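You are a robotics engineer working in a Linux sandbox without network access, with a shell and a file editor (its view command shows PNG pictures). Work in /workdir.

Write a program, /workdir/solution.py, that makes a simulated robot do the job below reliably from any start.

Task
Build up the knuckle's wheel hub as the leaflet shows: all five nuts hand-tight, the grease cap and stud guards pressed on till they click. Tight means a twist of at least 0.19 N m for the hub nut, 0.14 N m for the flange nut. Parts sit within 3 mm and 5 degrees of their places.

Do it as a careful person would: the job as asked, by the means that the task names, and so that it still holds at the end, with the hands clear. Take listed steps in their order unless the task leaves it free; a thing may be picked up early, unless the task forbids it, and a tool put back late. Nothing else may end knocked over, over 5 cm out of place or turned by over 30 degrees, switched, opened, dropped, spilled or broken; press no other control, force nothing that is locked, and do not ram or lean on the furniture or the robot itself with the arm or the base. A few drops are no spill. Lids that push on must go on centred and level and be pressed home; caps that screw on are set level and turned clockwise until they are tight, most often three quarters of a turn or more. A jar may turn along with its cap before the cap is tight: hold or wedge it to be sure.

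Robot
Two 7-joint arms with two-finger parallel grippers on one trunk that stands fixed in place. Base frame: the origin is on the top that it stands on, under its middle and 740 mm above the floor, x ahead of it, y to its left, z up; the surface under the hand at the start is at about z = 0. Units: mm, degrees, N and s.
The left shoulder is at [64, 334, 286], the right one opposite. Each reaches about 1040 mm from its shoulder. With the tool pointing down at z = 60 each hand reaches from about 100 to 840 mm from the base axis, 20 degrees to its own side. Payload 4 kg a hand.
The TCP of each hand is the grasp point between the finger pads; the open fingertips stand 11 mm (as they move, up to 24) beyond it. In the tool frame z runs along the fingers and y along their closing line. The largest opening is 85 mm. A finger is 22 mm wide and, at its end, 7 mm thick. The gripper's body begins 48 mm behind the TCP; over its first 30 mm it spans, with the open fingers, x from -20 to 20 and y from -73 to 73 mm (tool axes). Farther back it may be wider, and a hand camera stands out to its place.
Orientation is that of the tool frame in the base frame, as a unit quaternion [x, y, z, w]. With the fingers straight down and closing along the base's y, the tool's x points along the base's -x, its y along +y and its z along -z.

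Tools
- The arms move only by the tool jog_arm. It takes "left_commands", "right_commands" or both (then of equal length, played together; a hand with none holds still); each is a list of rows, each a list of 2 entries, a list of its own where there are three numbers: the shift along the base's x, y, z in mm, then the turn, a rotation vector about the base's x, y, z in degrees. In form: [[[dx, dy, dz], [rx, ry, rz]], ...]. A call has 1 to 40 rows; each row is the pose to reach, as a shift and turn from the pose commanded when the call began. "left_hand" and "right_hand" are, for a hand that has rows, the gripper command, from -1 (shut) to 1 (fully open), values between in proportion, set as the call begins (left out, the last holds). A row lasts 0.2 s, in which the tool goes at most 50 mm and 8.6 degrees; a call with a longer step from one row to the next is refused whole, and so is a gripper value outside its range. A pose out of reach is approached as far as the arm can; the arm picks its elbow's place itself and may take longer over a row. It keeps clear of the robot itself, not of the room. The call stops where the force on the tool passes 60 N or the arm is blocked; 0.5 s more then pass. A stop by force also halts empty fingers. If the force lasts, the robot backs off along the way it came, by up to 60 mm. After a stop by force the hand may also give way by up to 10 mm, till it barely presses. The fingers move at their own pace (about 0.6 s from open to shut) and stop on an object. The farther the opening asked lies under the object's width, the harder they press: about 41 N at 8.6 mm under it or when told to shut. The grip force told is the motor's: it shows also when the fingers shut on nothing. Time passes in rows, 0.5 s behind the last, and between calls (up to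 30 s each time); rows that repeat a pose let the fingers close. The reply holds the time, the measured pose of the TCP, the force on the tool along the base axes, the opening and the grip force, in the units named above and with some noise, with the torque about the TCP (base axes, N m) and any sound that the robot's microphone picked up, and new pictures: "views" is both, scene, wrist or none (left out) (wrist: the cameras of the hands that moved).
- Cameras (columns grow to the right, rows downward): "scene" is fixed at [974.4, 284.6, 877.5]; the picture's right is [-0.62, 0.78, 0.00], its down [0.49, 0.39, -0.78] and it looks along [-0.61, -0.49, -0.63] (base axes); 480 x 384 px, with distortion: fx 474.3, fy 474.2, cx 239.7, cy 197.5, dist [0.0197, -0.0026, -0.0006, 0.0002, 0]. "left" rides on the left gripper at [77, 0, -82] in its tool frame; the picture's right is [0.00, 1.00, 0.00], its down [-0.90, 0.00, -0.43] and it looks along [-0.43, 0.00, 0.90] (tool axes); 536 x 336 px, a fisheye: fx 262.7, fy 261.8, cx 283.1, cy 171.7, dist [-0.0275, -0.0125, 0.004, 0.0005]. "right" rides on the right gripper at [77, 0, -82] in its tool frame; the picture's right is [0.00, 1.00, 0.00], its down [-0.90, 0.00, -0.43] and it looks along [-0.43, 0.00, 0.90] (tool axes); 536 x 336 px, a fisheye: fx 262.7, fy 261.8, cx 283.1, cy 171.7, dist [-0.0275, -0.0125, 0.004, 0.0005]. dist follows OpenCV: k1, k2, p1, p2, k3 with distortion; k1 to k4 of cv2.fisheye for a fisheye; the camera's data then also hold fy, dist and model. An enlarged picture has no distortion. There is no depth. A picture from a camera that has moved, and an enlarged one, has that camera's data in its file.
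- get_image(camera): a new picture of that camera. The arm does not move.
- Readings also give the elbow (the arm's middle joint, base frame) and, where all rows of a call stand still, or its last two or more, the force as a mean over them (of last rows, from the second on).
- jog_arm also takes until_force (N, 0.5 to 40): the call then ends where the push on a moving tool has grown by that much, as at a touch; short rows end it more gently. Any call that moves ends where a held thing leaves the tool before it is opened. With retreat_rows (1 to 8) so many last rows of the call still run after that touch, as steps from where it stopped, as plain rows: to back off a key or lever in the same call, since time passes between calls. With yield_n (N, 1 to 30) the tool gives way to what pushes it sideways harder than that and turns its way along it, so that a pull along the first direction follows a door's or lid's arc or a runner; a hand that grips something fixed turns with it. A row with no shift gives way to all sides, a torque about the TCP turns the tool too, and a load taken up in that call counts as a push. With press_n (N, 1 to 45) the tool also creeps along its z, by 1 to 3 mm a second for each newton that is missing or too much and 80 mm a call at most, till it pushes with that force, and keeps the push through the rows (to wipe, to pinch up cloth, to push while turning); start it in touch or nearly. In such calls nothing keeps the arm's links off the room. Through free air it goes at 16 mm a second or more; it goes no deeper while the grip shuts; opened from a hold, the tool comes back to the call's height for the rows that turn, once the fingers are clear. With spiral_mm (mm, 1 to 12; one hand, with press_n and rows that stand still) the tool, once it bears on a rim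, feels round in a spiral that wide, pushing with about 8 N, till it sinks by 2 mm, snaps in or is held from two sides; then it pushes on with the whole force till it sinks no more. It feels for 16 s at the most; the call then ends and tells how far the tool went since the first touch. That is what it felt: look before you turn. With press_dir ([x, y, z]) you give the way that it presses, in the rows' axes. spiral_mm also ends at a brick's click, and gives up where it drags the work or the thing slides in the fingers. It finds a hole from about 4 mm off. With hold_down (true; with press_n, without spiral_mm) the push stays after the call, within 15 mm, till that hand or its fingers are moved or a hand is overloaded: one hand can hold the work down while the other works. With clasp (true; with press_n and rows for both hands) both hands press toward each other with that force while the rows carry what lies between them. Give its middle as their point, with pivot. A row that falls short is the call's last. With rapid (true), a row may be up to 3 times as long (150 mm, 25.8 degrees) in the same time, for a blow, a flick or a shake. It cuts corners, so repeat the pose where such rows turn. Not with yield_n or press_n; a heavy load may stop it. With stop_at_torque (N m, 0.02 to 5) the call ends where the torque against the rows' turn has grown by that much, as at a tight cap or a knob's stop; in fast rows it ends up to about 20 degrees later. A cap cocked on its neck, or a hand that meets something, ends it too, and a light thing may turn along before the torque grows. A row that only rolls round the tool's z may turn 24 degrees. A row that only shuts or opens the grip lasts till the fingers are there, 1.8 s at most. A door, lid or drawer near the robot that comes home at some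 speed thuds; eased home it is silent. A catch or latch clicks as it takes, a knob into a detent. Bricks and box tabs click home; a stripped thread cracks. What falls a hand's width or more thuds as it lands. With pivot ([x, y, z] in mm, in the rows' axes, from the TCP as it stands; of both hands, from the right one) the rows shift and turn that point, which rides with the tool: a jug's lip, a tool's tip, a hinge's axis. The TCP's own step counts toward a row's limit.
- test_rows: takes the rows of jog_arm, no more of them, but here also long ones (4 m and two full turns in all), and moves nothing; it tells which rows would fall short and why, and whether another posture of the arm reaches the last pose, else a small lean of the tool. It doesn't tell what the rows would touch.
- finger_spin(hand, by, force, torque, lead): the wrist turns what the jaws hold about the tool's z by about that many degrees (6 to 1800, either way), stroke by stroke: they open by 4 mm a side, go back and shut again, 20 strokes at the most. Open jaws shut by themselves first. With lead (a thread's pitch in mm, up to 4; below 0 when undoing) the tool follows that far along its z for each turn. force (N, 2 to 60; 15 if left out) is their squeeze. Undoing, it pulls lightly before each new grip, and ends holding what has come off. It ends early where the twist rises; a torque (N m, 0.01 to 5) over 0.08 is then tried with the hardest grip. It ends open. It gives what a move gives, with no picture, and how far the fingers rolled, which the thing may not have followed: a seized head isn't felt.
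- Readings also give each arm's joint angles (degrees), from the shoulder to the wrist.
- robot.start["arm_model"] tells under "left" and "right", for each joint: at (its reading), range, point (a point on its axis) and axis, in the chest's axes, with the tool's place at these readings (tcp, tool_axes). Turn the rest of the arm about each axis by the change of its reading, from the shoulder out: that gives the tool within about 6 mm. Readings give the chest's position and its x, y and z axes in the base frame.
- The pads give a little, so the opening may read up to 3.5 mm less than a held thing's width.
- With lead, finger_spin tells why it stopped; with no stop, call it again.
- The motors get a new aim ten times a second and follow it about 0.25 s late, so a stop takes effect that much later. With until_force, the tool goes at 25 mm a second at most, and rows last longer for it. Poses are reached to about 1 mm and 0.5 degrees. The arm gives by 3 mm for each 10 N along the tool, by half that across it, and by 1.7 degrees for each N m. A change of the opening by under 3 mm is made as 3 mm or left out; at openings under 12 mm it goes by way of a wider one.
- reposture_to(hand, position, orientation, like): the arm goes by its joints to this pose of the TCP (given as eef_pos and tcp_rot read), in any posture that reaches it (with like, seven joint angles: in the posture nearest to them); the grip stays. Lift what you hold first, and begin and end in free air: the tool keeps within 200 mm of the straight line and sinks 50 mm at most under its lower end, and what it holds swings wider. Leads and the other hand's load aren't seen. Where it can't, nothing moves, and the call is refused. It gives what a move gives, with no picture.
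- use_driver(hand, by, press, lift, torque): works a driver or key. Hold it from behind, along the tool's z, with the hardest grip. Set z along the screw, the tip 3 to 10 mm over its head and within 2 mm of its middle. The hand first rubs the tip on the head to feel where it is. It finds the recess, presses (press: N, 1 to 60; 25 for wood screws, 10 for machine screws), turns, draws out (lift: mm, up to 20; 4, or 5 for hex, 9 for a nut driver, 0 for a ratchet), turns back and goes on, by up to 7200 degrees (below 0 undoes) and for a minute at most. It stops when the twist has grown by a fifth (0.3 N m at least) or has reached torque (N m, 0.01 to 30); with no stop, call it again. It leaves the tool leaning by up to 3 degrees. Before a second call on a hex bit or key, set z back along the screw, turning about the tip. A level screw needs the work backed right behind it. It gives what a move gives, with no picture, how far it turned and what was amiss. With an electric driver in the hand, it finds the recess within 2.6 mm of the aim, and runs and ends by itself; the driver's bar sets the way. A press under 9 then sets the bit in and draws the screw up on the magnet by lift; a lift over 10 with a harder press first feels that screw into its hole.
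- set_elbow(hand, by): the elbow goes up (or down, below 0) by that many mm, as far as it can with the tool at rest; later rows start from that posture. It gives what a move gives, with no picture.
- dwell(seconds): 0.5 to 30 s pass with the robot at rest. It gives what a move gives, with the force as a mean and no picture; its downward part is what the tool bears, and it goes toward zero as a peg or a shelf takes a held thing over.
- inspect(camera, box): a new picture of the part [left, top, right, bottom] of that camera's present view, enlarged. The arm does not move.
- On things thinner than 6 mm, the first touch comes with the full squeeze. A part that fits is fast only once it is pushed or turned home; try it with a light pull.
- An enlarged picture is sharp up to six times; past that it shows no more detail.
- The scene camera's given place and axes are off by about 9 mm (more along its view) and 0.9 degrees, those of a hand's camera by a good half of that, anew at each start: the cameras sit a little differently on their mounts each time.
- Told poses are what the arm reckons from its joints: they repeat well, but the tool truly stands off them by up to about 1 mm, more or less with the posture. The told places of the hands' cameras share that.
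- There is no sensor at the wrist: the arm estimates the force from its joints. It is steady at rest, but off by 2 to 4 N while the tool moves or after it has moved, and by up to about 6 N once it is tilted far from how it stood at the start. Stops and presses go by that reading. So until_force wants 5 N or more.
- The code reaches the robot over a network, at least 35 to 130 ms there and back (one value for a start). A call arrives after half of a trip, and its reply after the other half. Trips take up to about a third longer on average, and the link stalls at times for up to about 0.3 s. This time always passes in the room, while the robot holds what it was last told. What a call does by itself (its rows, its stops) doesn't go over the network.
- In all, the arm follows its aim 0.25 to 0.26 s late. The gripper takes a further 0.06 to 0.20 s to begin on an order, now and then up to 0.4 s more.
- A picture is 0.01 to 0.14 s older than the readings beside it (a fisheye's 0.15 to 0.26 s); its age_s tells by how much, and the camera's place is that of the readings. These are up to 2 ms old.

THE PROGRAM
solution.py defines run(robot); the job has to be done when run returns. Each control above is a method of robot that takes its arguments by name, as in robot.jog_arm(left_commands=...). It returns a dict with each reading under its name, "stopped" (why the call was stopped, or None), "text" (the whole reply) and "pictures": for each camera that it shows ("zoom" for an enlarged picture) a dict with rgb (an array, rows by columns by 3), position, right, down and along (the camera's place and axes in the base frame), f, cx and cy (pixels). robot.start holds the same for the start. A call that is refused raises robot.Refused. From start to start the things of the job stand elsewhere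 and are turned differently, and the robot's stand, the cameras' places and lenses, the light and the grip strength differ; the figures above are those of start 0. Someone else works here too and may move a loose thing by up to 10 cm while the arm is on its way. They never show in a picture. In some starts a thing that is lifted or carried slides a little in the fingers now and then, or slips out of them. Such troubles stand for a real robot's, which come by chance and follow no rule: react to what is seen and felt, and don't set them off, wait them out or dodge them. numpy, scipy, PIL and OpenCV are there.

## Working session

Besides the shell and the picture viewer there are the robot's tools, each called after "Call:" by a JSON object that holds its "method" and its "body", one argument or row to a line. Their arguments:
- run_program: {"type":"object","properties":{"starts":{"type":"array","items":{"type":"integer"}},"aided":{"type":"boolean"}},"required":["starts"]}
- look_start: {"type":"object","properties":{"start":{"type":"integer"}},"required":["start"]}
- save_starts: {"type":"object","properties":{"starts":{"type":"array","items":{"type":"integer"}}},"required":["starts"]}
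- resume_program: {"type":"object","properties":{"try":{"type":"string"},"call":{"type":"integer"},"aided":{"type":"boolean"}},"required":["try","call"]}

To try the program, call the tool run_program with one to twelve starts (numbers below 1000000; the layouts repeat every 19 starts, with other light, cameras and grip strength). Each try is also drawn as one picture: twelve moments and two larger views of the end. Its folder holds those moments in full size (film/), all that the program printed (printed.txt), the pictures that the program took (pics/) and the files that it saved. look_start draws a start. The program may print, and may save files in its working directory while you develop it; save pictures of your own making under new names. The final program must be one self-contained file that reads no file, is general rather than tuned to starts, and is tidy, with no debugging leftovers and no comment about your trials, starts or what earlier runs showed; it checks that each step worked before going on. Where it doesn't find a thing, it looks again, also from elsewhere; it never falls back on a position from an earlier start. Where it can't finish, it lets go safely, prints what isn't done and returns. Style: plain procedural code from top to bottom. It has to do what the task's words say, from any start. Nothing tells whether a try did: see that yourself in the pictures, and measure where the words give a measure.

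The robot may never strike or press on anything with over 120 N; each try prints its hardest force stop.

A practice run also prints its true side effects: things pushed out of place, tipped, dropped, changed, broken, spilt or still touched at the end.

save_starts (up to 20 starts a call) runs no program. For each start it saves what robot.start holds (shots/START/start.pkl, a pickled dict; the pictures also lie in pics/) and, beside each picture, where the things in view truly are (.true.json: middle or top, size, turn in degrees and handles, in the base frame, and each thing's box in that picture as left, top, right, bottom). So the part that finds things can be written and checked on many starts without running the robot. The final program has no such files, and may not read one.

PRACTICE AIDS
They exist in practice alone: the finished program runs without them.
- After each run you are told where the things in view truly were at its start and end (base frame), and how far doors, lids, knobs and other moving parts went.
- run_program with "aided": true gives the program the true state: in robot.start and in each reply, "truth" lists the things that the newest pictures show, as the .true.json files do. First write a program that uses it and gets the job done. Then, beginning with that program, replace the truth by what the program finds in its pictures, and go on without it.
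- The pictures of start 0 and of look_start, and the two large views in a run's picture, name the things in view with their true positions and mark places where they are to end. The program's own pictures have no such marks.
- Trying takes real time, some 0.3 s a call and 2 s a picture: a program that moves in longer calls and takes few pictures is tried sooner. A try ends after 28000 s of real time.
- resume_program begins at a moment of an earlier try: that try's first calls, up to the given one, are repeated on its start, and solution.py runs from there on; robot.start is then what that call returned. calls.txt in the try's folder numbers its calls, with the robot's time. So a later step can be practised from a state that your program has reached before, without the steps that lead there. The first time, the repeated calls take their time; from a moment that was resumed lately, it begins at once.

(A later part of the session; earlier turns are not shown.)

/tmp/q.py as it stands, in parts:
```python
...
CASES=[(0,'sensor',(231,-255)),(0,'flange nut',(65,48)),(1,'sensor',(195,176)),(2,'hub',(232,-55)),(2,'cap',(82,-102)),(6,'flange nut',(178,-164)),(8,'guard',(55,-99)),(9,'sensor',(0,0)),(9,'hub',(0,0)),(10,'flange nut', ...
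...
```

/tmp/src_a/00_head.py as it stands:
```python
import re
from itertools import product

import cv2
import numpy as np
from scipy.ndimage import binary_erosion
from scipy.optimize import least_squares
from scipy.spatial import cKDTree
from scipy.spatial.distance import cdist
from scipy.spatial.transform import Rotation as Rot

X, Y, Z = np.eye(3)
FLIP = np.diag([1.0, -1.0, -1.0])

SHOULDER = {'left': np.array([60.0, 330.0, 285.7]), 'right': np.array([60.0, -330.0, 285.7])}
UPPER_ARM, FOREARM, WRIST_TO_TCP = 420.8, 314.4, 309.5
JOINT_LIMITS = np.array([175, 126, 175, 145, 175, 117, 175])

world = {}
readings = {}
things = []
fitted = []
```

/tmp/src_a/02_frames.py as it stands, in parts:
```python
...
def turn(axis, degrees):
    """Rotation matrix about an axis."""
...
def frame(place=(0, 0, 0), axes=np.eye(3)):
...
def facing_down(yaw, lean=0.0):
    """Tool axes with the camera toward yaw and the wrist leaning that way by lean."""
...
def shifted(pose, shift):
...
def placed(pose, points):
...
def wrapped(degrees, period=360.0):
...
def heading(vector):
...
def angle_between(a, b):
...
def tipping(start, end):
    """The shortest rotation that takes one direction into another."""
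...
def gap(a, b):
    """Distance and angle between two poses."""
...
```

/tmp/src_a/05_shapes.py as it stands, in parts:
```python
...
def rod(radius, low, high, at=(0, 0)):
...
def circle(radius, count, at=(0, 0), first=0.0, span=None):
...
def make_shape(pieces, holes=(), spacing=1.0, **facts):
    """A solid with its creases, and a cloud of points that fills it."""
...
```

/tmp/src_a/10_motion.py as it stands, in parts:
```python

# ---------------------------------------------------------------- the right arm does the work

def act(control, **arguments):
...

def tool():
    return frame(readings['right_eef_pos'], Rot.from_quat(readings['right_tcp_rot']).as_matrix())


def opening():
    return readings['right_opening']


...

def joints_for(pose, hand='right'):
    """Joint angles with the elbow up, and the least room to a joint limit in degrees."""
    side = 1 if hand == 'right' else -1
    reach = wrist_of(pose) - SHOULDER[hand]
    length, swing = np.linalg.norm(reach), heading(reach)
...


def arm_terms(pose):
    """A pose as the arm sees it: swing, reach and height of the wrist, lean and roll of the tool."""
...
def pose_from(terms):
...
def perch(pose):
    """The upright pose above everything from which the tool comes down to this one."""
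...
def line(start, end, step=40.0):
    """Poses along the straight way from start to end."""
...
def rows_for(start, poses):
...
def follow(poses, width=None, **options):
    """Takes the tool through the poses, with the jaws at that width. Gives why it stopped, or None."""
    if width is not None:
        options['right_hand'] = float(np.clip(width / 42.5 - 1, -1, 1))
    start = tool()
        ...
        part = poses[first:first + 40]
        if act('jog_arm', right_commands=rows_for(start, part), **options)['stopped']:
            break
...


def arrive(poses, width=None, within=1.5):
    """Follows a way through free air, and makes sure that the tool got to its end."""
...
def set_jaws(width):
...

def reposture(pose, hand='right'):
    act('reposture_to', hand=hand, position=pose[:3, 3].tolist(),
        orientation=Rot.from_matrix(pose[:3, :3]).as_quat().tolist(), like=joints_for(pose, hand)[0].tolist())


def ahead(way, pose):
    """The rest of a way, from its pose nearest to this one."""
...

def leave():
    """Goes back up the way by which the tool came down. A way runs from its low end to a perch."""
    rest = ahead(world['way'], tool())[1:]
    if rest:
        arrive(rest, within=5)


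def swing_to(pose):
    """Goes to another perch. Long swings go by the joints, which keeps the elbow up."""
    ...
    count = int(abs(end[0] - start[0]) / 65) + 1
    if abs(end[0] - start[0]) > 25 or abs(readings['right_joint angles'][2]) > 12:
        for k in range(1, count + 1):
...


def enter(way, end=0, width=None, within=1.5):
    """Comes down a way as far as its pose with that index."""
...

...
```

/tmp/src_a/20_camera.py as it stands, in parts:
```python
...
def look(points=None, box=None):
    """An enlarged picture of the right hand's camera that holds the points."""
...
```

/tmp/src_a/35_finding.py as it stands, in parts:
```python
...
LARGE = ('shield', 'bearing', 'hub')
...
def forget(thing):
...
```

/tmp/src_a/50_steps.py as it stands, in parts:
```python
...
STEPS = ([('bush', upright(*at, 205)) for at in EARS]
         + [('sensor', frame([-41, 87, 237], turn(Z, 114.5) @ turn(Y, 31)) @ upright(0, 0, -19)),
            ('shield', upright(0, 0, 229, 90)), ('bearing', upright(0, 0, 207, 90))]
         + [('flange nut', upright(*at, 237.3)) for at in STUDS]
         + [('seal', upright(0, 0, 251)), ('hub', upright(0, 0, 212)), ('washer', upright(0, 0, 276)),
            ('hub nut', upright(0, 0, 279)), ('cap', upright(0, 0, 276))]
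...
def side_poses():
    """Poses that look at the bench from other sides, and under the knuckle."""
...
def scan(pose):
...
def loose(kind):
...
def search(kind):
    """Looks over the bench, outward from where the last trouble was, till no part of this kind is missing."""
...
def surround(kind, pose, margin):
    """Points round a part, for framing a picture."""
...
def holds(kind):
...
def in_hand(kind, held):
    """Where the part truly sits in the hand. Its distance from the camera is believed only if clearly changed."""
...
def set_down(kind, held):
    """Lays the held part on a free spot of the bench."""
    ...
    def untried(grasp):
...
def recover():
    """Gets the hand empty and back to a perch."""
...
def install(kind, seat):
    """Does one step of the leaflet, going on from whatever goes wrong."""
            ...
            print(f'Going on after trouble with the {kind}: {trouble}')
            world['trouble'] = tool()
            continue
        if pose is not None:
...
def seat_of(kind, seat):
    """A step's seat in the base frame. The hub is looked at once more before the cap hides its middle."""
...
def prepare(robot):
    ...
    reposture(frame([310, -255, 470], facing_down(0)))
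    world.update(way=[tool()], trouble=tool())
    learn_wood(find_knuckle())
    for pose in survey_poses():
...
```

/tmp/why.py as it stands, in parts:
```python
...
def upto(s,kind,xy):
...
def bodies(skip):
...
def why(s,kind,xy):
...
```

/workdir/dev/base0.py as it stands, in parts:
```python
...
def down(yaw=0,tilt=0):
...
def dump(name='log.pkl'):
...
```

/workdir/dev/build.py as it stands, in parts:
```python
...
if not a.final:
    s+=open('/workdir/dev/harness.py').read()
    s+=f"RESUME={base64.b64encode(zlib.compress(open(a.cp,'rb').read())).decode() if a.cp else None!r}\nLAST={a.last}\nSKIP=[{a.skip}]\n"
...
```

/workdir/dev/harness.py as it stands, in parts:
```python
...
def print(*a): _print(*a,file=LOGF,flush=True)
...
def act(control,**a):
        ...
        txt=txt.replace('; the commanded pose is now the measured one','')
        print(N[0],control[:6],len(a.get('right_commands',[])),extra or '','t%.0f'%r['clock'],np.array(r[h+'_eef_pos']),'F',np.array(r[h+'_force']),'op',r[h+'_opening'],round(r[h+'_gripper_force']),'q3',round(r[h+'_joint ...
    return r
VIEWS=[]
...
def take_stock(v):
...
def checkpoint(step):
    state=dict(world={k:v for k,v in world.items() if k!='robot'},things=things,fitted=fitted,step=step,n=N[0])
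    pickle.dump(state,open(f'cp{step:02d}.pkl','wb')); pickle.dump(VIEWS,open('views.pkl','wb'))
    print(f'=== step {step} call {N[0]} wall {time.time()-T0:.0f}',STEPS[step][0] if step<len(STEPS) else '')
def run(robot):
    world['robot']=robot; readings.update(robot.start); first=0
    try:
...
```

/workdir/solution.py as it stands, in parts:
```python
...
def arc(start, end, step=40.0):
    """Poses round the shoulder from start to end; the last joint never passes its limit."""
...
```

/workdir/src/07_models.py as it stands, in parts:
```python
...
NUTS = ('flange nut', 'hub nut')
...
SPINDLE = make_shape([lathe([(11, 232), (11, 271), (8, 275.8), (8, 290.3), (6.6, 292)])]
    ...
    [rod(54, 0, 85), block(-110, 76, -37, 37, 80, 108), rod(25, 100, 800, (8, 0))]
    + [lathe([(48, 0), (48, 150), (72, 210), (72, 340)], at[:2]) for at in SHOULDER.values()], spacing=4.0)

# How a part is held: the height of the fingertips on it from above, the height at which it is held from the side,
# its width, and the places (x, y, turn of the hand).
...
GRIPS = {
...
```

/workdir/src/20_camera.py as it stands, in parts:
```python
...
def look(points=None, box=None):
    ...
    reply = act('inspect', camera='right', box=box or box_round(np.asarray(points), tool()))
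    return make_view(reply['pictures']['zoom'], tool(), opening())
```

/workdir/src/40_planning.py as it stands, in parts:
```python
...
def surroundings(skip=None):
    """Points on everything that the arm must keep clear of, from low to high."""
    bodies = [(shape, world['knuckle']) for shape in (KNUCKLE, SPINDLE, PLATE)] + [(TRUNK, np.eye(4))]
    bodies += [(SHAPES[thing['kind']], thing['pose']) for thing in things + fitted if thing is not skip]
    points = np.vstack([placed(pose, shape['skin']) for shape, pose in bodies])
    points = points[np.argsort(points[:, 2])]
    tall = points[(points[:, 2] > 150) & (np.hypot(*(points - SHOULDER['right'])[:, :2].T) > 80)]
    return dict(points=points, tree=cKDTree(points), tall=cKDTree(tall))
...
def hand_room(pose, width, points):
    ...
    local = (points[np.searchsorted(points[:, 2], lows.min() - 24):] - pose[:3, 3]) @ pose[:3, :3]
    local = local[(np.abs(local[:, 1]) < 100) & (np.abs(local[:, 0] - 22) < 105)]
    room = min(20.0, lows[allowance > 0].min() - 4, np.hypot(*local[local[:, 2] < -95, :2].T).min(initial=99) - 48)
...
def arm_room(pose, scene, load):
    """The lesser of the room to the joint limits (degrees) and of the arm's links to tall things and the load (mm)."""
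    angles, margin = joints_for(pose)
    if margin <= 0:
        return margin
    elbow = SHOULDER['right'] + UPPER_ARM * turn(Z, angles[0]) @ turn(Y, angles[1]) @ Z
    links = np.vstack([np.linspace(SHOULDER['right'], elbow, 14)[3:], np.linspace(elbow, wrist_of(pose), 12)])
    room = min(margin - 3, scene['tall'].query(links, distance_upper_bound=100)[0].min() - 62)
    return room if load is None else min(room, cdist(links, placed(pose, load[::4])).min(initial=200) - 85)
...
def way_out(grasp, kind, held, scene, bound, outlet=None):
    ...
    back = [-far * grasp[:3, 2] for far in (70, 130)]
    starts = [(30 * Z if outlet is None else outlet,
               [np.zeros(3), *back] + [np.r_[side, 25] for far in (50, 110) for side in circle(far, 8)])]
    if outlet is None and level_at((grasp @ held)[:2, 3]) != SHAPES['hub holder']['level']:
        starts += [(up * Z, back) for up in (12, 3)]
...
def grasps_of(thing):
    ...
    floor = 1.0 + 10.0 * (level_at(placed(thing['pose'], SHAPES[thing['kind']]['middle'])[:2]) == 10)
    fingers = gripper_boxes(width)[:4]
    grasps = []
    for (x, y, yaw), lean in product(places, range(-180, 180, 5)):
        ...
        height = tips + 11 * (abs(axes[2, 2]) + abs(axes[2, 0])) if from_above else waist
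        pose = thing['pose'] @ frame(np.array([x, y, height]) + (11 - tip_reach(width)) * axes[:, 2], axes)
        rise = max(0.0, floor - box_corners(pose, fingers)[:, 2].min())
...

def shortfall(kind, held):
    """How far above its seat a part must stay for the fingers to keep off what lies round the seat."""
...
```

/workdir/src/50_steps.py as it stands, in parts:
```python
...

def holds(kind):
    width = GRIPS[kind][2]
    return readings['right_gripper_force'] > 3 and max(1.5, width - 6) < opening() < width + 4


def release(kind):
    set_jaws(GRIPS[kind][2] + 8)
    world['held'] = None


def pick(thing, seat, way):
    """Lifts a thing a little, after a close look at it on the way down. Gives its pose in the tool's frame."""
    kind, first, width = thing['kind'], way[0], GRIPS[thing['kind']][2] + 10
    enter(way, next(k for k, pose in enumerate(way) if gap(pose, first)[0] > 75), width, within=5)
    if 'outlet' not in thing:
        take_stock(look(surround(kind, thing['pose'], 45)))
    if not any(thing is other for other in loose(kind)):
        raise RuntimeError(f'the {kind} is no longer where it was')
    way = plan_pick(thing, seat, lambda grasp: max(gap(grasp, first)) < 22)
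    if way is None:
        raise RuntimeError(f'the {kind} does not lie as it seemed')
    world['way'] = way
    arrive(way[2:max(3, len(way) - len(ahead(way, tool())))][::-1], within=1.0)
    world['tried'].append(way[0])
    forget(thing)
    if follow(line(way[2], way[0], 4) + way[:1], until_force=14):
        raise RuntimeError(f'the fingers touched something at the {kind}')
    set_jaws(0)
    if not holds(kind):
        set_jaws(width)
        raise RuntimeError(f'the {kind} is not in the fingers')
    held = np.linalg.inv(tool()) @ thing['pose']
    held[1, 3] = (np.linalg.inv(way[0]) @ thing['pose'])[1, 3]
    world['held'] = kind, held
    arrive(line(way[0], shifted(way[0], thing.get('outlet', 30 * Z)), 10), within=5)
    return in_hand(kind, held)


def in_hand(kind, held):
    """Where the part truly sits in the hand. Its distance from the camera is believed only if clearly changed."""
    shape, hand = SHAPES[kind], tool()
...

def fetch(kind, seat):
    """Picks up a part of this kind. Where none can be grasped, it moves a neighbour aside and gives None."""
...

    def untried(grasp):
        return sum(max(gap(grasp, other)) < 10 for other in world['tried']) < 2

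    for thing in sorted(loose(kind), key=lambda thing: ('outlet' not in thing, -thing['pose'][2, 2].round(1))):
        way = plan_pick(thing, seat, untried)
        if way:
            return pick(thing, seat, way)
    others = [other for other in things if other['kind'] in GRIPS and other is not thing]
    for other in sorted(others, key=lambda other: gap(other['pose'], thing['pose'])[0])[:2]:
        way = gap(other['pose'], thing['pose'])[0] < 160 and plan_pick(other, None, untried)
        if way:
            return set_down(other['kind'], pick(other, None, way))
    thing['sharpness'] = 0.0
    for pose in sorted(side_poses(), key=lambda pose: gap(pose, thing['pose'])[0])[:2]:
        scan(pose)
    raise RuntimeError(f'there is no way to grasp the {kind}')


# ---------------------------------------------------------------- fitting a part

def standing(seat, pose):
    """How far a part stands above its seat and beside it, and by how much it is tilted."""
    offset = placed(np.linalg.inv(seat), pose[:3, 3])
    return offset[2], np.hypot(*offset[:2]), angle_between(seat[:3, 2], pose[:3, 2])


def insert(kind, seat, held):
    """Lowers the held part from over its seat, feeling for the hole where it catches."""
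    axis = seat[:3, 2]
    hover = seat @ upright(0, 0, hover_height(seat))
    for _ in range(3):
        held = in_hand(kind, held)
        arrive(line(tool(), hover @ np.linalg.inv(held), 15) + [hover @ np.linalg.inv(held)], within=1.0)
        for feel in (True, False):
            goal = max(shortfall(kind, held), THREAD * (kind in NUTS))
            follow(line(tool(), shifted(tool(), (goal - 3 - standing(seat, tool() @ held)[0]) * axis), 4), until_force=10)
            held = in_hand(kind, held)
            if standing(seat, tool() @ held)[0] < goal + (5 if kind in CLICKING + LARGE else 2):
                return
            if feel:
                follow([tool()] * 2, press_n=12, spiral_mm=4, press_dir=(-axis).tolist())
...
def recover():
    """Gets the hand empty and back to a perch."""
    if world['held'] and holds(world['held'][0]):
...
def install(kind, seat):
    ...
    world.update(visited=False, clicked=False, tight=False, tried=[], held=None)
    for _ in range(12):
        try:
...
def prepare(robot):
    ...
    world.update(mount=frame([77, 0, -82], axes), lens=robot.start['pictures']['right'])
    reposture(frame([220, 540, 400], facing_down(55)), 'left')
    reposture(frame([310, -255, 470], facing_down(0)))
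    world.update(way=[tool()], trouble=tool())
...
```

View /tmp/s.png

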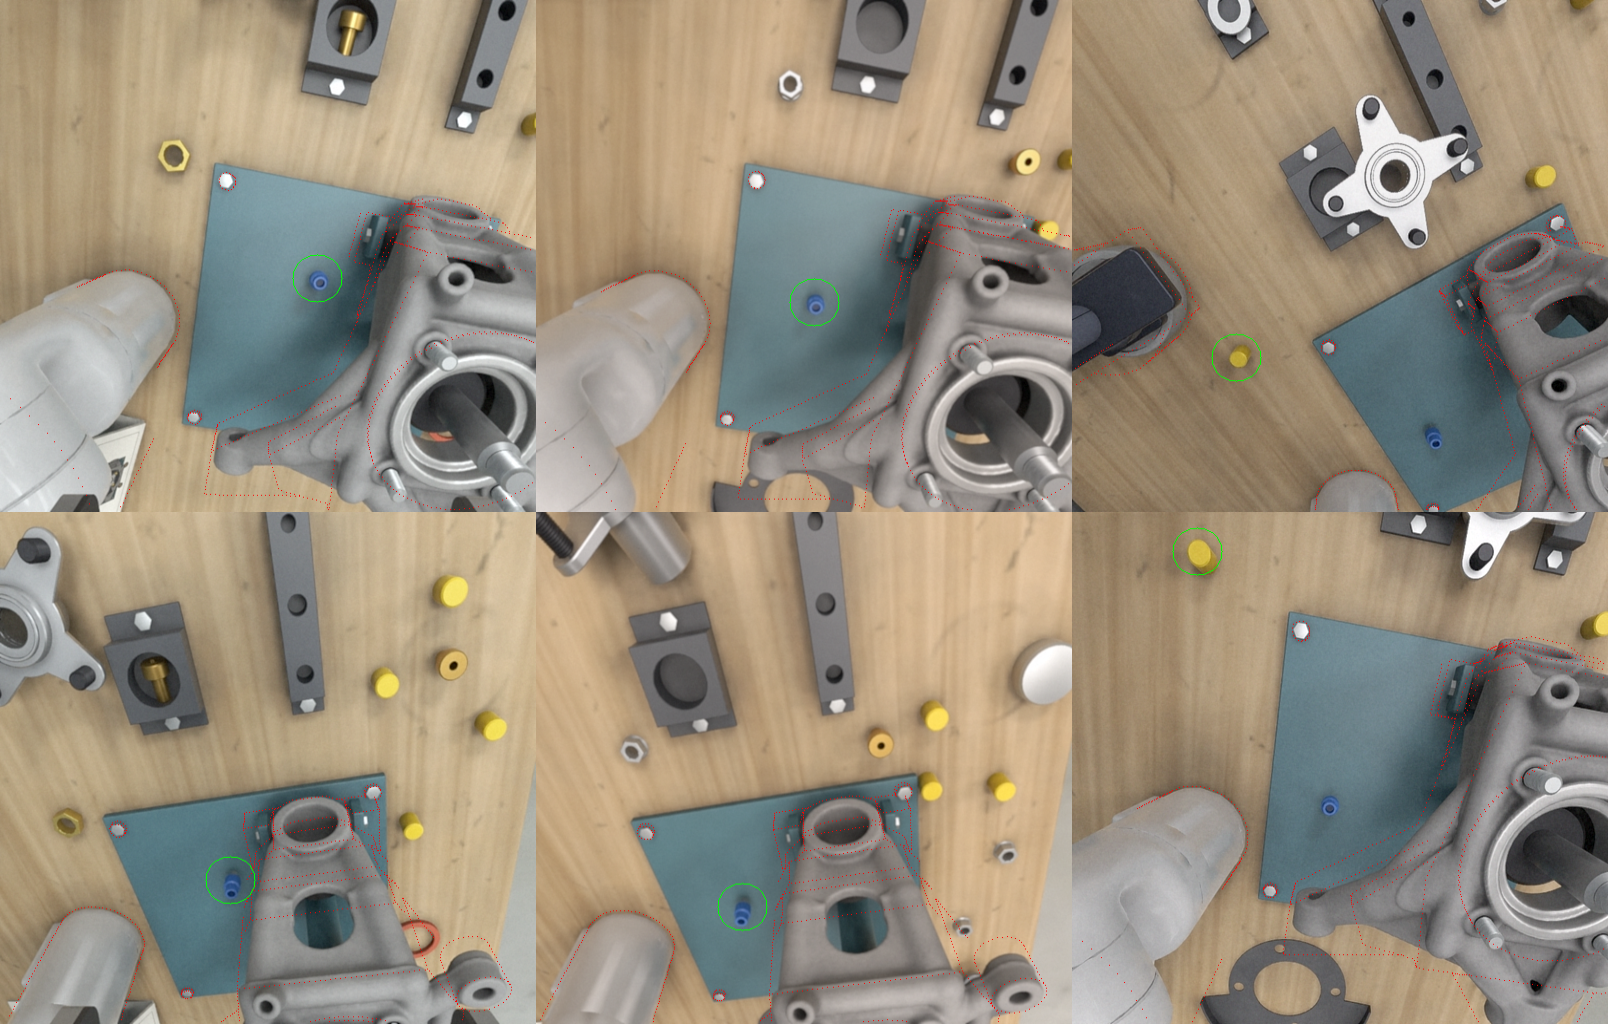

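```bash
cd /workdir; export OMP_NUM_THREADS=1 OPENBLAS_NUM_THREADS=1; python3 - <<'EOF'
def sub(p,pairs):
    s=open(p).read()
    for a,b in pairs:
        assert s.count(a)>=1,(p,a)
        s=s.replace(a,b)
    open(p,'w').write(s)
sub('src/00_head.py',[("UPPER_ARM, FOREARM","INWARD = {'left': -1, 'right': 1}\nUPPER_ARM, FOREARM"),("world = {}","world = {'hand': 'right'}")])
sub('src/10_motion.py',[
("the right arm does the work","moving the working arm"),
('''def tool():
    return frame(readings['right_eef_pos'], Rot.from_quat(readings['right_tcp_rot']).as_matrix())


def opening():
    return readings['right_opening']
''','''def reading(name):
    return readings[world['hand'] + '_' + name]


def tool():
    return frame(reading('eef_pos'), Rot.from_quat(reading('tcp_rot')).as_matrix())


def shoulder():
    return SHOULDER[world['hand']]
'''),
("def joints_for(pose, hand='right'):","def joints_for(pose):"),
("side = 1 if hand == 'right' else -1","side = INWARD[world['hand']]"),
("SHOULDER[hand]","shoulder()"),
("SHOULDER['right']","shoulder()"),
('''    return pose_from([min(swing, 66), np.clip(reach, 250, 470), 430 + WRIST_TO_TCP - shoulder()[2], 0, 0,
                      np.clip(roll, -160, 160)])
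''','''    side = INWARD[world['hand']]
    return pose_from([side * min(side * swing, 66), np.clip(reach, 250, 470), PERCH_HEIGHT, 0, 0, np.clip(roll, -160, 160)])


def parking():
    return pose_from([-55 * INWARD[world['hand']], 265, PERCH_HEIGHT, 0, 0, 0])
'''),
("options['right_hand']","options[world['hand'] + '_hand']"),
("act('jog_arm', right_commands=rows_for(start, part), **options)","act('jog_arm', **{world['hand'] + '_commands': rows_for(start, part)}, **options)"),
('''def reposture(pose, hand='right'):
    act('reposture_to', hand=hand,''','''def reposture(pose):
    act('reposture_to', hand=world['hand'],'''),
("joints_for(pose, hand)","joints_for(pose)"),
("readings['right_joint angles']","reading('joint angles')"),
('''def enter(way,''','''def change_hand(hand):
    """Parks the working arm, and goes on with this one."""
    if hand != world['hand']:
        swing_to(parking())
        world['hand'] = hand
        world['way'] = [tool()]


def enter(way,'''),
('''def leave():''','''def index_at(way, distance):
    """The first pose of a way that lies so far from its low end."""
    return next(k for k, pose in enumerate(way) if gap(pose, way[0])[0] > distance)


def leave():'''),
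])
sub('src/00_head.py',[("JOINT_LIMITS =","PERCH_HEIGHT = 454.0  # of the wrist over the shoulder\nJOINT_LIMITS =")])
sub('src/20_camera.py',[("opening())","reading('opening'))")])
sub('src/07_models.py',[("spacing=4.0)\n","spacing=4.0)\nIDLE_ARM = make_shape([rod(70, 55, 300)], spacing=12.0)\n")])
sub('src/40_planning.py',[
("SHOULDER['right']","shoulder()"),
("+ [(TRUNK, np.eye(4))]\n","\n    bodies += [(TRUNK, np.eye(4)), (IDLE_ARM, frame(shoulder() * [1, -1, 1]))]\n"),
("(KNUCKLE, SPINDLE, PLATE)] \n","(KNUCKLE, SPINDLE, PLATE)]\n"),
("turn(Z, angles[0]) @","turn(Z, INWARD[world['hand']] * angles[0]) @"),
])
p='src/50_steps.py'; s=open(p).read()
a=s.index("def holds("); b=s.index("def in_hand(")
s=s[:a]+'''def holds(kind):
    width = GRIPS[kind][2]
    return reading('gripper_force') > 3 and max(1.5, 0.7 * width - 1) < reading('opening') < width + 4


def release(kind):
    set_jaws(GRIPS[kind][2] + 8)
    world['held'] = None


def grip(thing, way):
    """Goes gently down the last of a way, shuts the fingers on the thing and lifts it a little.
    Gives its pose in the tool's frame."""
    kind = thing['kind']
    world['tried'].append(way[0])
    forget(thing)
    if follow(way[:index_at(way, 18)][::-1] + way[:1], until_force=14):
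        raise RuntimeError(f'the fingers touched something at the {kind}')
    set_jaws(0)
    if not holds(kind):
        set_jaws(GRIPS[kind][2] + 10)
        raise RuntimeError(f'the {kind} is not in the fingers')
    held = np.linalg.inv(tool()) @ thing['pose']
    held[1, 3] = (np.linalg.inv(way[0]) @ thing['pose'])[1, 3]
    world['held'] = kind, held
    arrive(way[1:4], within=5)
    return held


def pick(thing, seat, way):
    """Takes a thing, after a close look at it on the way down. Gives its pose in the tool's frame."""
    kind, first = thing['kind'], way[0]
    enter(way, index_at(way, 75), GRIPS[kind][2] + 10, within=5)
    if 'outlet' not in thing:
        take_stock(look(surround(kind, thing['pose'], 45)))
    if not any(thing is other for other in loose(kind)):
        raise RuntimeError(f'the {kind} is no longer where it was')
    way = plan_pick(thing, seat, lambda grasp: max(gap(grasp, first)) < 22)
    if way is None:
        raise RuntimeError(f'the {kind} does not lie as it seemed')
    world['way'], near = way, index_at(way, 18)
    arrive(way[near:max(near + 1, len(way) - len(ahead(way, tool())))][::-1], within=1.0)
    return in_hand(kind, grip(thing, way))


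'''+s[b:]
a=s.index("def fetch("); b=s.index("# ---------------------------------------------------------------- fitting a part")
s=s[:a]+'''def untried(grasp):
    return sum(max(gap(grasp, other)) < 10 for other in world['tried']) < 2


def pass_across(thing):
    """Has the left arm move a thing to a free spot, if it can grasp it. Gives whether it did."""
    world['hand'] = 'left'
    way = plan_pick(thing, None, untried)
    world['hand'] = 'right'
    if way:
        change_hand('left')
        enter(way, index_at(way, 18), GRIPS[thing['kind']][2] + 10, within=1.0)
        set_down(thing['kind'], grip(thing, way))
    return way is not None


def free_up(thing):
    """Takes one measure for a thing that the right hand cannot grasp: a better look, a neighbour moved aside,
    or the left arm."""
    if not thing.get('studied'):
        thing.update(studied=True, sharpness=0.0)
        for pose in sorted(side_poses(), key=lambda pose: gap(pose, thing['pose'])[0])[:2]:
            scan(pose)
        return
    if pass_across(thing):
        return
    for other in sorted(things, key=lambda other: gap(other['pose'], thing['pose'])[0]):
        if other is not thing and other['kind'] in GRIPS and gap(other['pose'], thing['pose'])[0] < 160:
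            way = plan_pick(other, None, untried)
            if way:
                return set_down(other['kind'], pick(other, None, way))
    thing['studied'] = False
    raise RuntimeError(f"there is no way to grasp the {thing['kind']}")


def fetch(kind, seat):
    """Picks up a part of this kind, and gives its pose in the tool's frame; or makes one easier to grasp."""
    search(kind)
    if not loose(kind):
        raise RuntimeError(f'no {kind} is to be seen')
    for thing in sorted(loose(kind), key=lambda thing: ('outlet' not in thing, -thing['pose'][2, 2].round(1))):
        way = plan_pick(thing, seat, untried)
        if way:
            return pick(thing, seat, way)
    return free_up(thing)


'''+s[b:]
open(p,'w').write(s)
sub(p,[('''    world['held'] = None
    leave()
''','''    world['held'] = None
    change_hand('right')
    leave()
'''),('"""Gets the hand empty and back to a perch."""','"""Gets the hand empty, and the right one to a perch."""'),
("    reposture(frame([220, 540, 400], facing_down(55)), 'left')\n","    world['hand'] = 'left'\n    reposture(parking())\n    world['hand'] = 'right'\n"),
("for _ in range(12):","for _ in range(15):")])
sub('dev/harness.py',[("len(a.get('right_commands',[]))","('L' if h=='left' else '')+str(len(a.get(h+'_commands',[])))")])
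EOF
grep -n "opening()\|'right" src/*.py | grep -v "^src/00"
cat > /tmp/q2.py <<'EOF'
exec(open('/tmp/q.py').read().split('for i in map')[0])
world['hand']='left'
print(joints_for(frame([454.6,-69,388.9],Rot.from_quat([0,1,0,0]).as_matrix())), parking()[:3,3], len(IDLE_ARM['skin']))
for i in map(int,sys.argv[1:]):
    s,kind,xy=CASES[i]; t,seat=upto(s,kind,np.array(xy)); t0=time.time()
    way=plan_pick(t,None,lambda g:True)
    if way is None: print(i,s,kind,'NONE %.0fs'%(time.time()-t0)); why(s,kind,xy); continue
    held=np.linalg.inv(way[0])@t['pose']; forget(t)
    print(i,s,kind,pr(t['pose']).round(),'slant %.0f head %.0f askew %.0f'%(angle_between(way[0][:3,2],-Z),heading(-way[0][:3,2]),angle_between(held[:3,2],-Z)),'held',held[:3,3].round(),'lift',(way[3]-way[0])[2,3].round(),'room %.1f'%hand_room(way[0],GRIPS[kind][2]+10,surroundings()['points']),joints_for(way[0])[0].round(),'%.0fs'%(time.time()-t0),flush=True)
    readings.update(left_eef_pos=way[3][:3,3],left_tcp_rot=Rot.from_matrix(way[3][:3,:3]).as_quat())
    w=plan_set_down(kind,held)
    if w is None: print('   no set down'); continue
    r=plan_carry(kind,held,way[3:],w[3]); p=np.array([q[:3,3] for q in r]); print('  down at',pr(w[0]@held).round(),len(r),p[:,2].max().round())
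EOF
python3 /tmp/q2.py 0 6 9 12 1 13
```

```text
src/20_camera.py:163:    reply = act('inspect', camera='right', box=box or box_round(np.asarray(points), tool()))
src/50_steps.py:181:    world['hand'] = 'right'
src/50_steps.py:271:        if act('finger_spin', hand='right', by=1080, lead=1.5, torque=TORQUE[kind])['stopped']:
src/50_steps.py:298:    change_hand('right')
src/50_steps.py:334:    world.update(mount=frame([77, 0, -82], axes), lens=robot.start['pictures']['right'])
src/50_steps.py:337:    world['hand'] = 'right'
(array([ 45.32,  37.64,   0.  ,  37.72,   0.  , 104.64, 134.68]), np.float64(12.35609490084687)) [212.   547.08 430.2 ] 506
0 0 sensor NONE 5s
== 0 sensor [ 231.41 -255.16    9.94    0.      0.01]
[('joints', 1043), (('knuckle', 'spindle'), 607), ('arm', 525), (('knuckle',), 283), ('own', 42), (('knuckle', 'trunk'), 37), ('many', 32), (('knuckle', 'Fbush'), 15), (('knuckle', 'plate'), 8)]
6 8 guard [ 55. -99.  -0.   0.   0.] slant 20 head -45 askew 20 held [ 6. -0. 29.] lift 30.0 room 20.0 [ 82.  48.   0.  93. -14.  56. -27.] 1s
  down at [410. 165.   0.  15.   0.] 21 69.0
9 10 flange nut [  70.  -87.    0. -137.    0.] slant 15 head -47 askew 15 held [ 4.  0. 28.] lift 30.0 room 7.3 [ 82.  45.   0.  99. -11.  49. -27.] 1s
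  down at [ 385.  115.   -0. -150.    0.] 18 69.0
12 12 sensor NONE 5s
== 12 sensor [ 205.43 -282.84   10.     -0.      0.01]
[('joints', 1124), ('arm', 651), (('knuckle',), 382), (('knuckle', 'spindle'), 288), (('knuckle', 'trunk'), 74), ('own', 42), ('many', 13), (('knuckle', 'flange nut[ 275 -175]'), 6), (('knuckle', 'Fbush'), 5), (('knuckle', 'plate'), 4), ('wayout', 3)]
  wayout fails: room 5.2 5.0 yaw 135 axis [ 0.24 -0.24 -0.94]
  wayout fails: room 2.1 6.7 yaw 135 axis [ 0.24 -0.24 -0.94]
  wayout fails: room 1.7 4.4 yaw 135 axis [ 0.18 -0.18 -0.97]
1 0 flange nut NONE 3s
== 0 flange nut [64.56 47.55  0.11 10.22  0.01]
[('joints', 1340), ('arm', 422), (('trunk', 'hub[143 -13]'), 268), ('own', 254), (('trunk',), 217), (('hub[143 -13]',), 54), ('many', 30), (('hub[143 -13]', 'cap[166 154]'), 5), (('hub[143 -13]', 'washer[215  84]'), 1), (('hub[143 -13]', 'washer rest[215  84]'), 1)]
13 17 bush [101. -40.   0.  60.   0.] slant 20 head -60 askew 20 held [12.  0. 46.] lift 30.0 room 10.2 [ 78.  43.   0. 100.  -7.  56. -13.] 1s
  down at [435. 215.   0.  60.   0.] 25 137.0
```

```bash
cd /workdir; export OMP_NUM_THREADS=1 OPENBLAS_NUM_THREADS=1; cat > /tmp/sub.py <<'EOF'
def sub(p,pairs):
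    p='/workdir/'+p
    s=open(p).read()
    for a,b in pairs:
        assert s.count(a)>=1,(p,a)
        s=s.replace(a,b)
    open(p,'w').write(s)
def between(p,a,b,new):
    p='/workdir/'+p
    s=open(p).read(); i=s.index(a); j=s.index(b,i) if b else len(s)
    open(p,'w').write(s[:i]+new+s[j:])
EOF
python3 - <<'EOF'
exec(open('/tmp/sub.py').read())
between('src/40_planning.py',"        pose = thing['pose'] @ frame(np.array([x, y, height])","def shortfall(",'''        pads = thing['pose'] @ frame([x, y, height], axes)
        rise = max(0.0, floor - box_corners(pads @ back, fingers)[:, 2].min())
        off_centre = abs(wrapped(heading([x, y]) - 130)) / 60 if x or y else 0.0
        off_flats = abs(wrapped(yaw - 30, 60)) / 30 if thing['kind'] in NUTS else 0.0
        cost = slant / 60 + max(0, slant - 50) / 10 + abs(lean) / 25 + 0.3 * (lean != 0) + off_centre + off_flats
        pads = shifted(pads, rise * Z)
        if rise < 12:
            grasps.append((cost, pads @ back))
        if rise < 12 and from_above and thing['kind'] not in LARGE:
            up = thing['pose'][:3, 2]
            others = [shifted(pads, side * np.cross(pads[:3, 1], up)) for side in (5, -5)]
            others += [shifted(pads, 0.7 * (waist - tips) * up)]
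            others += [shifted(pads, 3 * up) @ frame(axes=turn(X, cant)) for cant in (12, -12) if width < 25]
            grasps += [(cost + 1.5, other @ back) for other in others]
    return grasps


''')
sub('src/40_planning.py',[("    fingers = gripper_boxes(width)[:4]\n    grasps","    fingers, back = gripper_boxes(width)[:4], frame((11 - tip_reach(width)) * Z)\n    grasps"),("[0].min() - 62)","[0].min() - 56)")])
EOF
python3 /tmp/q2.py 0 12 & python3 /tmp/q.py 0 12; wait
```

```text
0 0 sensor NONE 4s
== 0 sensor [ 231.41 -255.16    9.94    0.      0.01]
[('joints', 2783), (('knuckle',), 360), (('knuckle', 'spindle'), 268), ('own', 177), ('arm', 124), ('many', 87), (('knuckle', 'Fbush'), 35), (('knuckle', 'plate'), 26), (('knuckle', 'trunk'), 20), (('knuckle', 'hub holder[215 -64]'), 7), (('knuckle', 'rack[325 -36]'), 1)]
12 12 sensor NONE 3s
== 12 sensor [ 205.43 -282.84   10.     -0.      0.01]
[('joints', 3018), (('knuckle',), 249), ('own', 179), (('knuckle', 'spindle'), 176), ('arm', 167), ('many', 43), (('knuckle', 'plate'), 27), (('knuckle', 'Fbush'), 16), (('knuckle', 'flange nut[ 275 -175]'), 11), (('knuckle', 'trunk'), 2)]
(array([ 45.32,  37.64,   0.  ,  37.72,   0.  , 104.64, 134.68]), np.float64(12.35609490084687)) [212.   547.08 430.2 ] 506
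0 0 sensor NONE 8s
== 0 sensor [ 231.41 -255.16    9.94    0.      0.01]
[('joints', 1604), (('knuckle', 'spindle'), 854), ('arm', 693), (('knuckle',), 483), (('knuckle', 'trunk'), 77), ('many', 66), ('own', 66), (('knuckle', 'Fbush'), 33), (('knuckle', 'plate'), 10), ('wayout', 2)]
  wayout fails: room 3.7 3.4 yaw 150 axis [ 0.37 -0.21 -0.91]
  wayout fails: room 1.0 5.8 yaw 150 axis [ 0.37 -0.21 -0.91]
12 12 sensor NONE 8s
== 12 sensor [ 205.43 -282.84   10.     -0.      0.01]
[('joints', 1728), ('arm', 892), (('knuckle', 'spindle'), 508), (('knuckle',), 490), (('knuckle', 'trunk'), 132), ('own', 66), ('many', 34), (('knuckle', 'Fbush'), 13), (('trunk',), 8), (('knuckle', 'plate'), 7), (('knuckle', 'flange nut[ 275 -175]'), 7), ('wayout', 3)]
  wayout fails: room 5.2 11.0 yaw 135 axis [ 0.24 -0.24 -0.94]
  wayout fails: room 2.1 12.7 yaw 135 axis [ 0.24 -0.24 -0.94]
  wayout fails: room 1.7 10.4 yaw 135 axis [ 0.18 -0.18 -0.97]
```

```bash
cd /workdir; export OMP_NUM_THREADS=1 OPENBLAS_NUM_THREADS=1; cat > /tmp/q3.py <<'EOF'
exec(open('/tmp/q.py').read().split('for i in map')[0])
world['hand']='left'
for i in (12,0):
    s,kind,xy=CASES[i]; t,seat=upto(s,kind,np.array(xy)); scene=surroundings(t); B=bodies(t)
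    G=[(min(hand_room(g,26,scene['points']),arm_room(g,scene,None)),g) for c,g in grasps_of(t) if joints_for(g)[1]>4]
    r,g=max(G,key=lambda x:x[0]); print(r,g,joints_for(g),arm_terms(g),arm_terms(perch(g)),perch(g)[:3,3])
    held=np.linalg.inv(g)@t['pose']; load=load_of(kind,held)
    for esc in ([0,0,0],[0,50,25],[0,110,25],[0,0,150]):
        a=shifted(g,30*Z); b=shifted(a,esc); way=[g,a]+line(a,b,30)+arc(b,perch(b),45)
        print(esc,[(round(arm_room(p,scene,load)),round(hand_room(p,26,scene['points'])),round(scene['tree'].query(placed(p,load))[0].min())) for p in way])
EOF
python3 /tmp/q3.py
```

```text
5.2420683596801005 [[  -0.66    0.71    0.24  198.73]
 [   0.66    0.71   -0.24 -276.13]
 [  -0.34   -0.     -0.94   50.93]
 [   0.      0.      0.      1.  ]] (array([ 83.14,  48.32,   0.  ,  87.06,  24.25,  30.94, 122.45]), np.float64(18.93662486410995)) [ -83.14  535.12   56.08    0.22   -0.27 -141.86] [ -66.    470.    454.      0.      0.   -141.86] [251.17 -99.37 430.2 ]
[0, 0, 0] [(11, 5, 1), (11, 3, 31), (11, 3, 31), (22, -4, 35), (31, -2, 21), (36, 4, 16), (34, 12, 12), (32, 20, 30), (31, 20, 65), (30, 20, 107), (21, 20, 151), (12, 20, 195)]
[0, 50, 25] [(11, 5, 1), (11, 3, 31), (13, -4, 43), (15, -25, 48), (24, 10, 36), (32, 20, 28), (34, 20, 28), (32, 20, 41), (31, 20, 71), (30, 20, 109), (22, 20, 151), (12, 20, 195)]
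[0, 110, 25] [(11, 5, 1), (11, 3, 31), (13, -8, 37), (15, -33, 43), (12, -46, 49), (11, -47, 55), (19, -25, 58), (27, 11, 63), (34, 20, 76), (31, 20, 90), (30, 20, 114), (29, 20, 146), (25, 20, 182), (15, 20, 200)]
[0, 0, 150] [(11, 5, 1), (11, 3, 31), (12, 0, 47), (11, -4, 36), (11, -4, 32), (11, -4, 33), (11, -4, 33), (25, 18, 25), (33, 20, 30), (32, 20, 50), (31, 20, 81), (27, 20, 117), (20, 20, 156), (12, 20, 195)]
3.355084120251945 [[  -0.78    0.5     0.37  222.28]
 [   0.45    0.87   -0.21 -249.88]
 [  -0.42   -0.     -0.91   50.95]
 [   0.      0.      0.      1.  ]] (array([84.55, 47.65,  0.  , 91.46, 40.14, 32.25, 92.65]), np.float64(20.253991557402074)) [ -84.55  516.8    45.78    0.36   -0.25 -125.45] [ -66.    470.    454.      0.      0.   -125.45] [251.17 -99.37 430.2 ]
[0, 0, 0] [(3, 4, 1), (3, 1, 27), (3, 1, 27), (14, -4, 13), (26, 0, 5), (37, 6, 3), (45, 5, 17), (47, 20, 38), (39, 20, 71), (30, 20, 110), (21, 20, 152), (12, 20, 195)]
[0, 50, 25] [(3, 4, 1), (3, 1, 27), (5, 10, 25), (7, -5, 23), (19, -9, 19), (31, 15, 23), (39, 20, 38), (48, 20, 53), (42, 20, 80), (32, 20, 115), (23, 20, 154), (12, 20, 197)]
[0, 110, 25] [(3, 4, 1), (3, 1, 27), (5, 11, 22), (7, -10, 24), (9, -34, 33), (11, -47, 53), (19, -46, 60), (27, -35, 75), (35, 7, 94), (44, 20, 112), (45, 20, 134), (36, 20, 163), (26, 20, 193), (16, 20, 186)]
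[0, 0, 150] [(3, 4, 1), (3, 1, 27), (3, 2, 21), (4, 2, 18), (3, 1, 12), (3, 3, 13), (4, 5, 13), (20, 16, 10), (37, 20, 27), (38, 20, 65), (30, 20, 108), (21, 20, 151), (12, 20, 195)]
```

```bash
cd /workdir; export OMP_NUM_THREADS=1 OPENBLAS_NUM_THREADS=1; python3 - <<'EOF'
exec(open('/tmp/sub.py').read())
sub('src/40_planning.py',[("local = local[(np.abs(local[:, 1]) < 100) & (np.abs(local[:, 0] - 22) < 105)]","local = local[(np.abs(local[:, 1]) < 100) & (np.abs(local[:, 0] - 22) < 105) & (local[:, 2] > -WRIST_TO_TCP)]"),
('''    starts = [(30 * Z if outlet is None else outlet,
               [np.zeros(3), *back] + [np.r_[side, 25] for far in (50, 110) for side in circle(far, 8)])]
''','''    sides = [np.r_[side, up] for far, up in ((50, 25), (110, 25), (30, 150)) for side in circle(far, 8)]
    starts = [(30 * Z if outlet is None else outlet, [np.zeros(3), *back, *sides])]
''')])
EOF
python3 /tmp/q2.py 0 12 & python3 /tmp/q.py 0 12 6 9; wait
```

```text
(array([ 45.32,  37.64,   0.  ,  37.72,   0.  , 104.64, 134.68]), np.float64(12.35609490084687)) [212.   547.08 430.2 ] 506
0 0 sensor [ 231. -255.   10.    0.    0.] slant 25 head 150 askew 25 held [ 8. -0. 42.] lift 30.0 room 3.7 [85. 48.  0. 91. 40. 32. 93.] 8s
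  down at [410. 165.   0.  60.   0.] 25 143.0
12 12 sensor [ 205. -283.   10.   -0.    0.] slant 25 head 135 askew 25 held [12.  0. 40.] lift 30.0 room 5.5 [ 85.  48.   0.  91.  37.  26. 109.] 6s
  down at [410. -35.   0.  45.   0.] 22 195.0
0 0 sensor NONE 4s
== 0 sensor [ 231.41 -255.16    9.94    0.      0.01]
[('joints', 2783), (('knuckle',), 380), (('knuckle', 'spindle'), 268), ('own', 177), ('arm', 124), ('many', 85), (('knuckle', 'Fbush'), 35), (('knuckle', 'plate'), 26), (('knuckle', 'hub holder[215 -64]'), 7), (('knuckle', 'hub[143 -13]'), 2), (('knuckle', 'rack[325 -36]'), 1)]
12 12 sensor NONE 3s
== 12 sensor [ 205.43 -282.84   10.     -0.      0.01]
[('joints', 3018), (('knuckle',), 251), ('own', 179), (('knuckle', 'spindle'), 176), ('arm', 167), ('many', 43), (('knuckle', 'plate'), 27), (('knuckle', 'Fbush'), 16), (('knuckle', 'flange nut[ 275 -175]'), 11)]
6 8 guard [ 55. -99.  -0.   0.   0.] slant 37 head 5 askew 37 held [-12.   4.  30.] lift 3.0 room 6.9 seat 0.4 4s
9 10 flange nut [  70.  -87.    0. -137.    0.] slant 16 head 19 askew 16 held [ 3. -4. 31.] lift 30.0 room 3.9 seat 0.4 3s
```

```bash
cd /workdir; export OMP_NUM_THREADS=1 OPENBLAS_NUM_THREADS=1; python3 - <<'EOF'
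exec(open('/tmp/sub.py').read())
sub('src/50_steps.py',[('''    held = np.linalg.inv(tool()) @ thing['pose']
    held[1, 3] = (np.linalg.inv(way[0]) @ thing['pose'])[1, 3]
''','''    held = squared_up(kind, np.linalg.inv(tool()) @ thing['pose'])
    held[1, 3] = squared_up(kind, np.linalg.inv(way[0]) @ thing['pose'])[1, 3]
'''),
('''def grip(thing, way):''','''def squared_up(kind, held):
    """How a part sits once the shutting fingers have turned it parallel to them."""
    pads = (tip_reach(GRIPS[kind][2]) - 11) * Z
    return frame(pads, tipping(held[:3, 2], held[:3, 2] * [1, 0, 1])) @ frame(-pads) @ held


def grip(thing, way):''')])
open('src/60_run.py','w').write('''

def let_go():
    """Leaves the hands empty and clear."""
    try:
        recover()
    except (RuntimeError, world['robot'].Refused) as trouble:
        print(f'The hand could not be put away: {trouble}')
        if world['held']:
            release(world['held'][0])


def run(robot):
    world.update(robot=robot, held=None, way=[])
    readings.update(robot.start)
    try:
        prepare(robot)
        for kind, seat in STEPS:
            install(kind, seat_of(kind, seat))
        print('The hub is built up.')
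    except (RuntimeError, robot.Refused) as trouble:
        print(f'Giving up, as {trouble}. Not fitted:', ', '.join(kind for kind, _ in STEPS[len(fitted):]))
    let_go()
''')
sub('src/10_motion.py',[("    rest = ahead(world['way'], tool())[1:]\n    if rest:\n","    rest = ahead(world['way'], tool())[1:] if world['way'] else []\n    if rest:\n"),("        world['way'] = [tool()]\n","        world['way'] = []\n")])
sub('src/50_steps.py',[("    world.update(way=[tool()], trouble=tool())\n","    world['trouble'] = tool()\n")])
sub('dev/harness.py',[("world['robot']=robot; readings","world.update(robot=robot,held=None,way=[]); readings"),("    pickle.dump(VIEWS,open('views.pkl','wb'))\n","    let_go(); pickle.dump(VIEWS,open('views.pkl','wb'))\n")])
EOF
sed -i 's/    let_go(); pickle.dump(VIEWS,open(.views.pkl.,.wb.))/    let_go(); pickle.dump(VIEWS,open("views.pkl","wb"))/' dev/harness.py; grep -n "let_go" dev/harness.py; python3 dev/build.py; df -h /workdir | tail -1
```

```text
76:    let_go(); pickle.dump(VIEWS,open("views.pkl","wb"))
1640 lines
/dev/vda        252G  2.1G   80G   3% /
```

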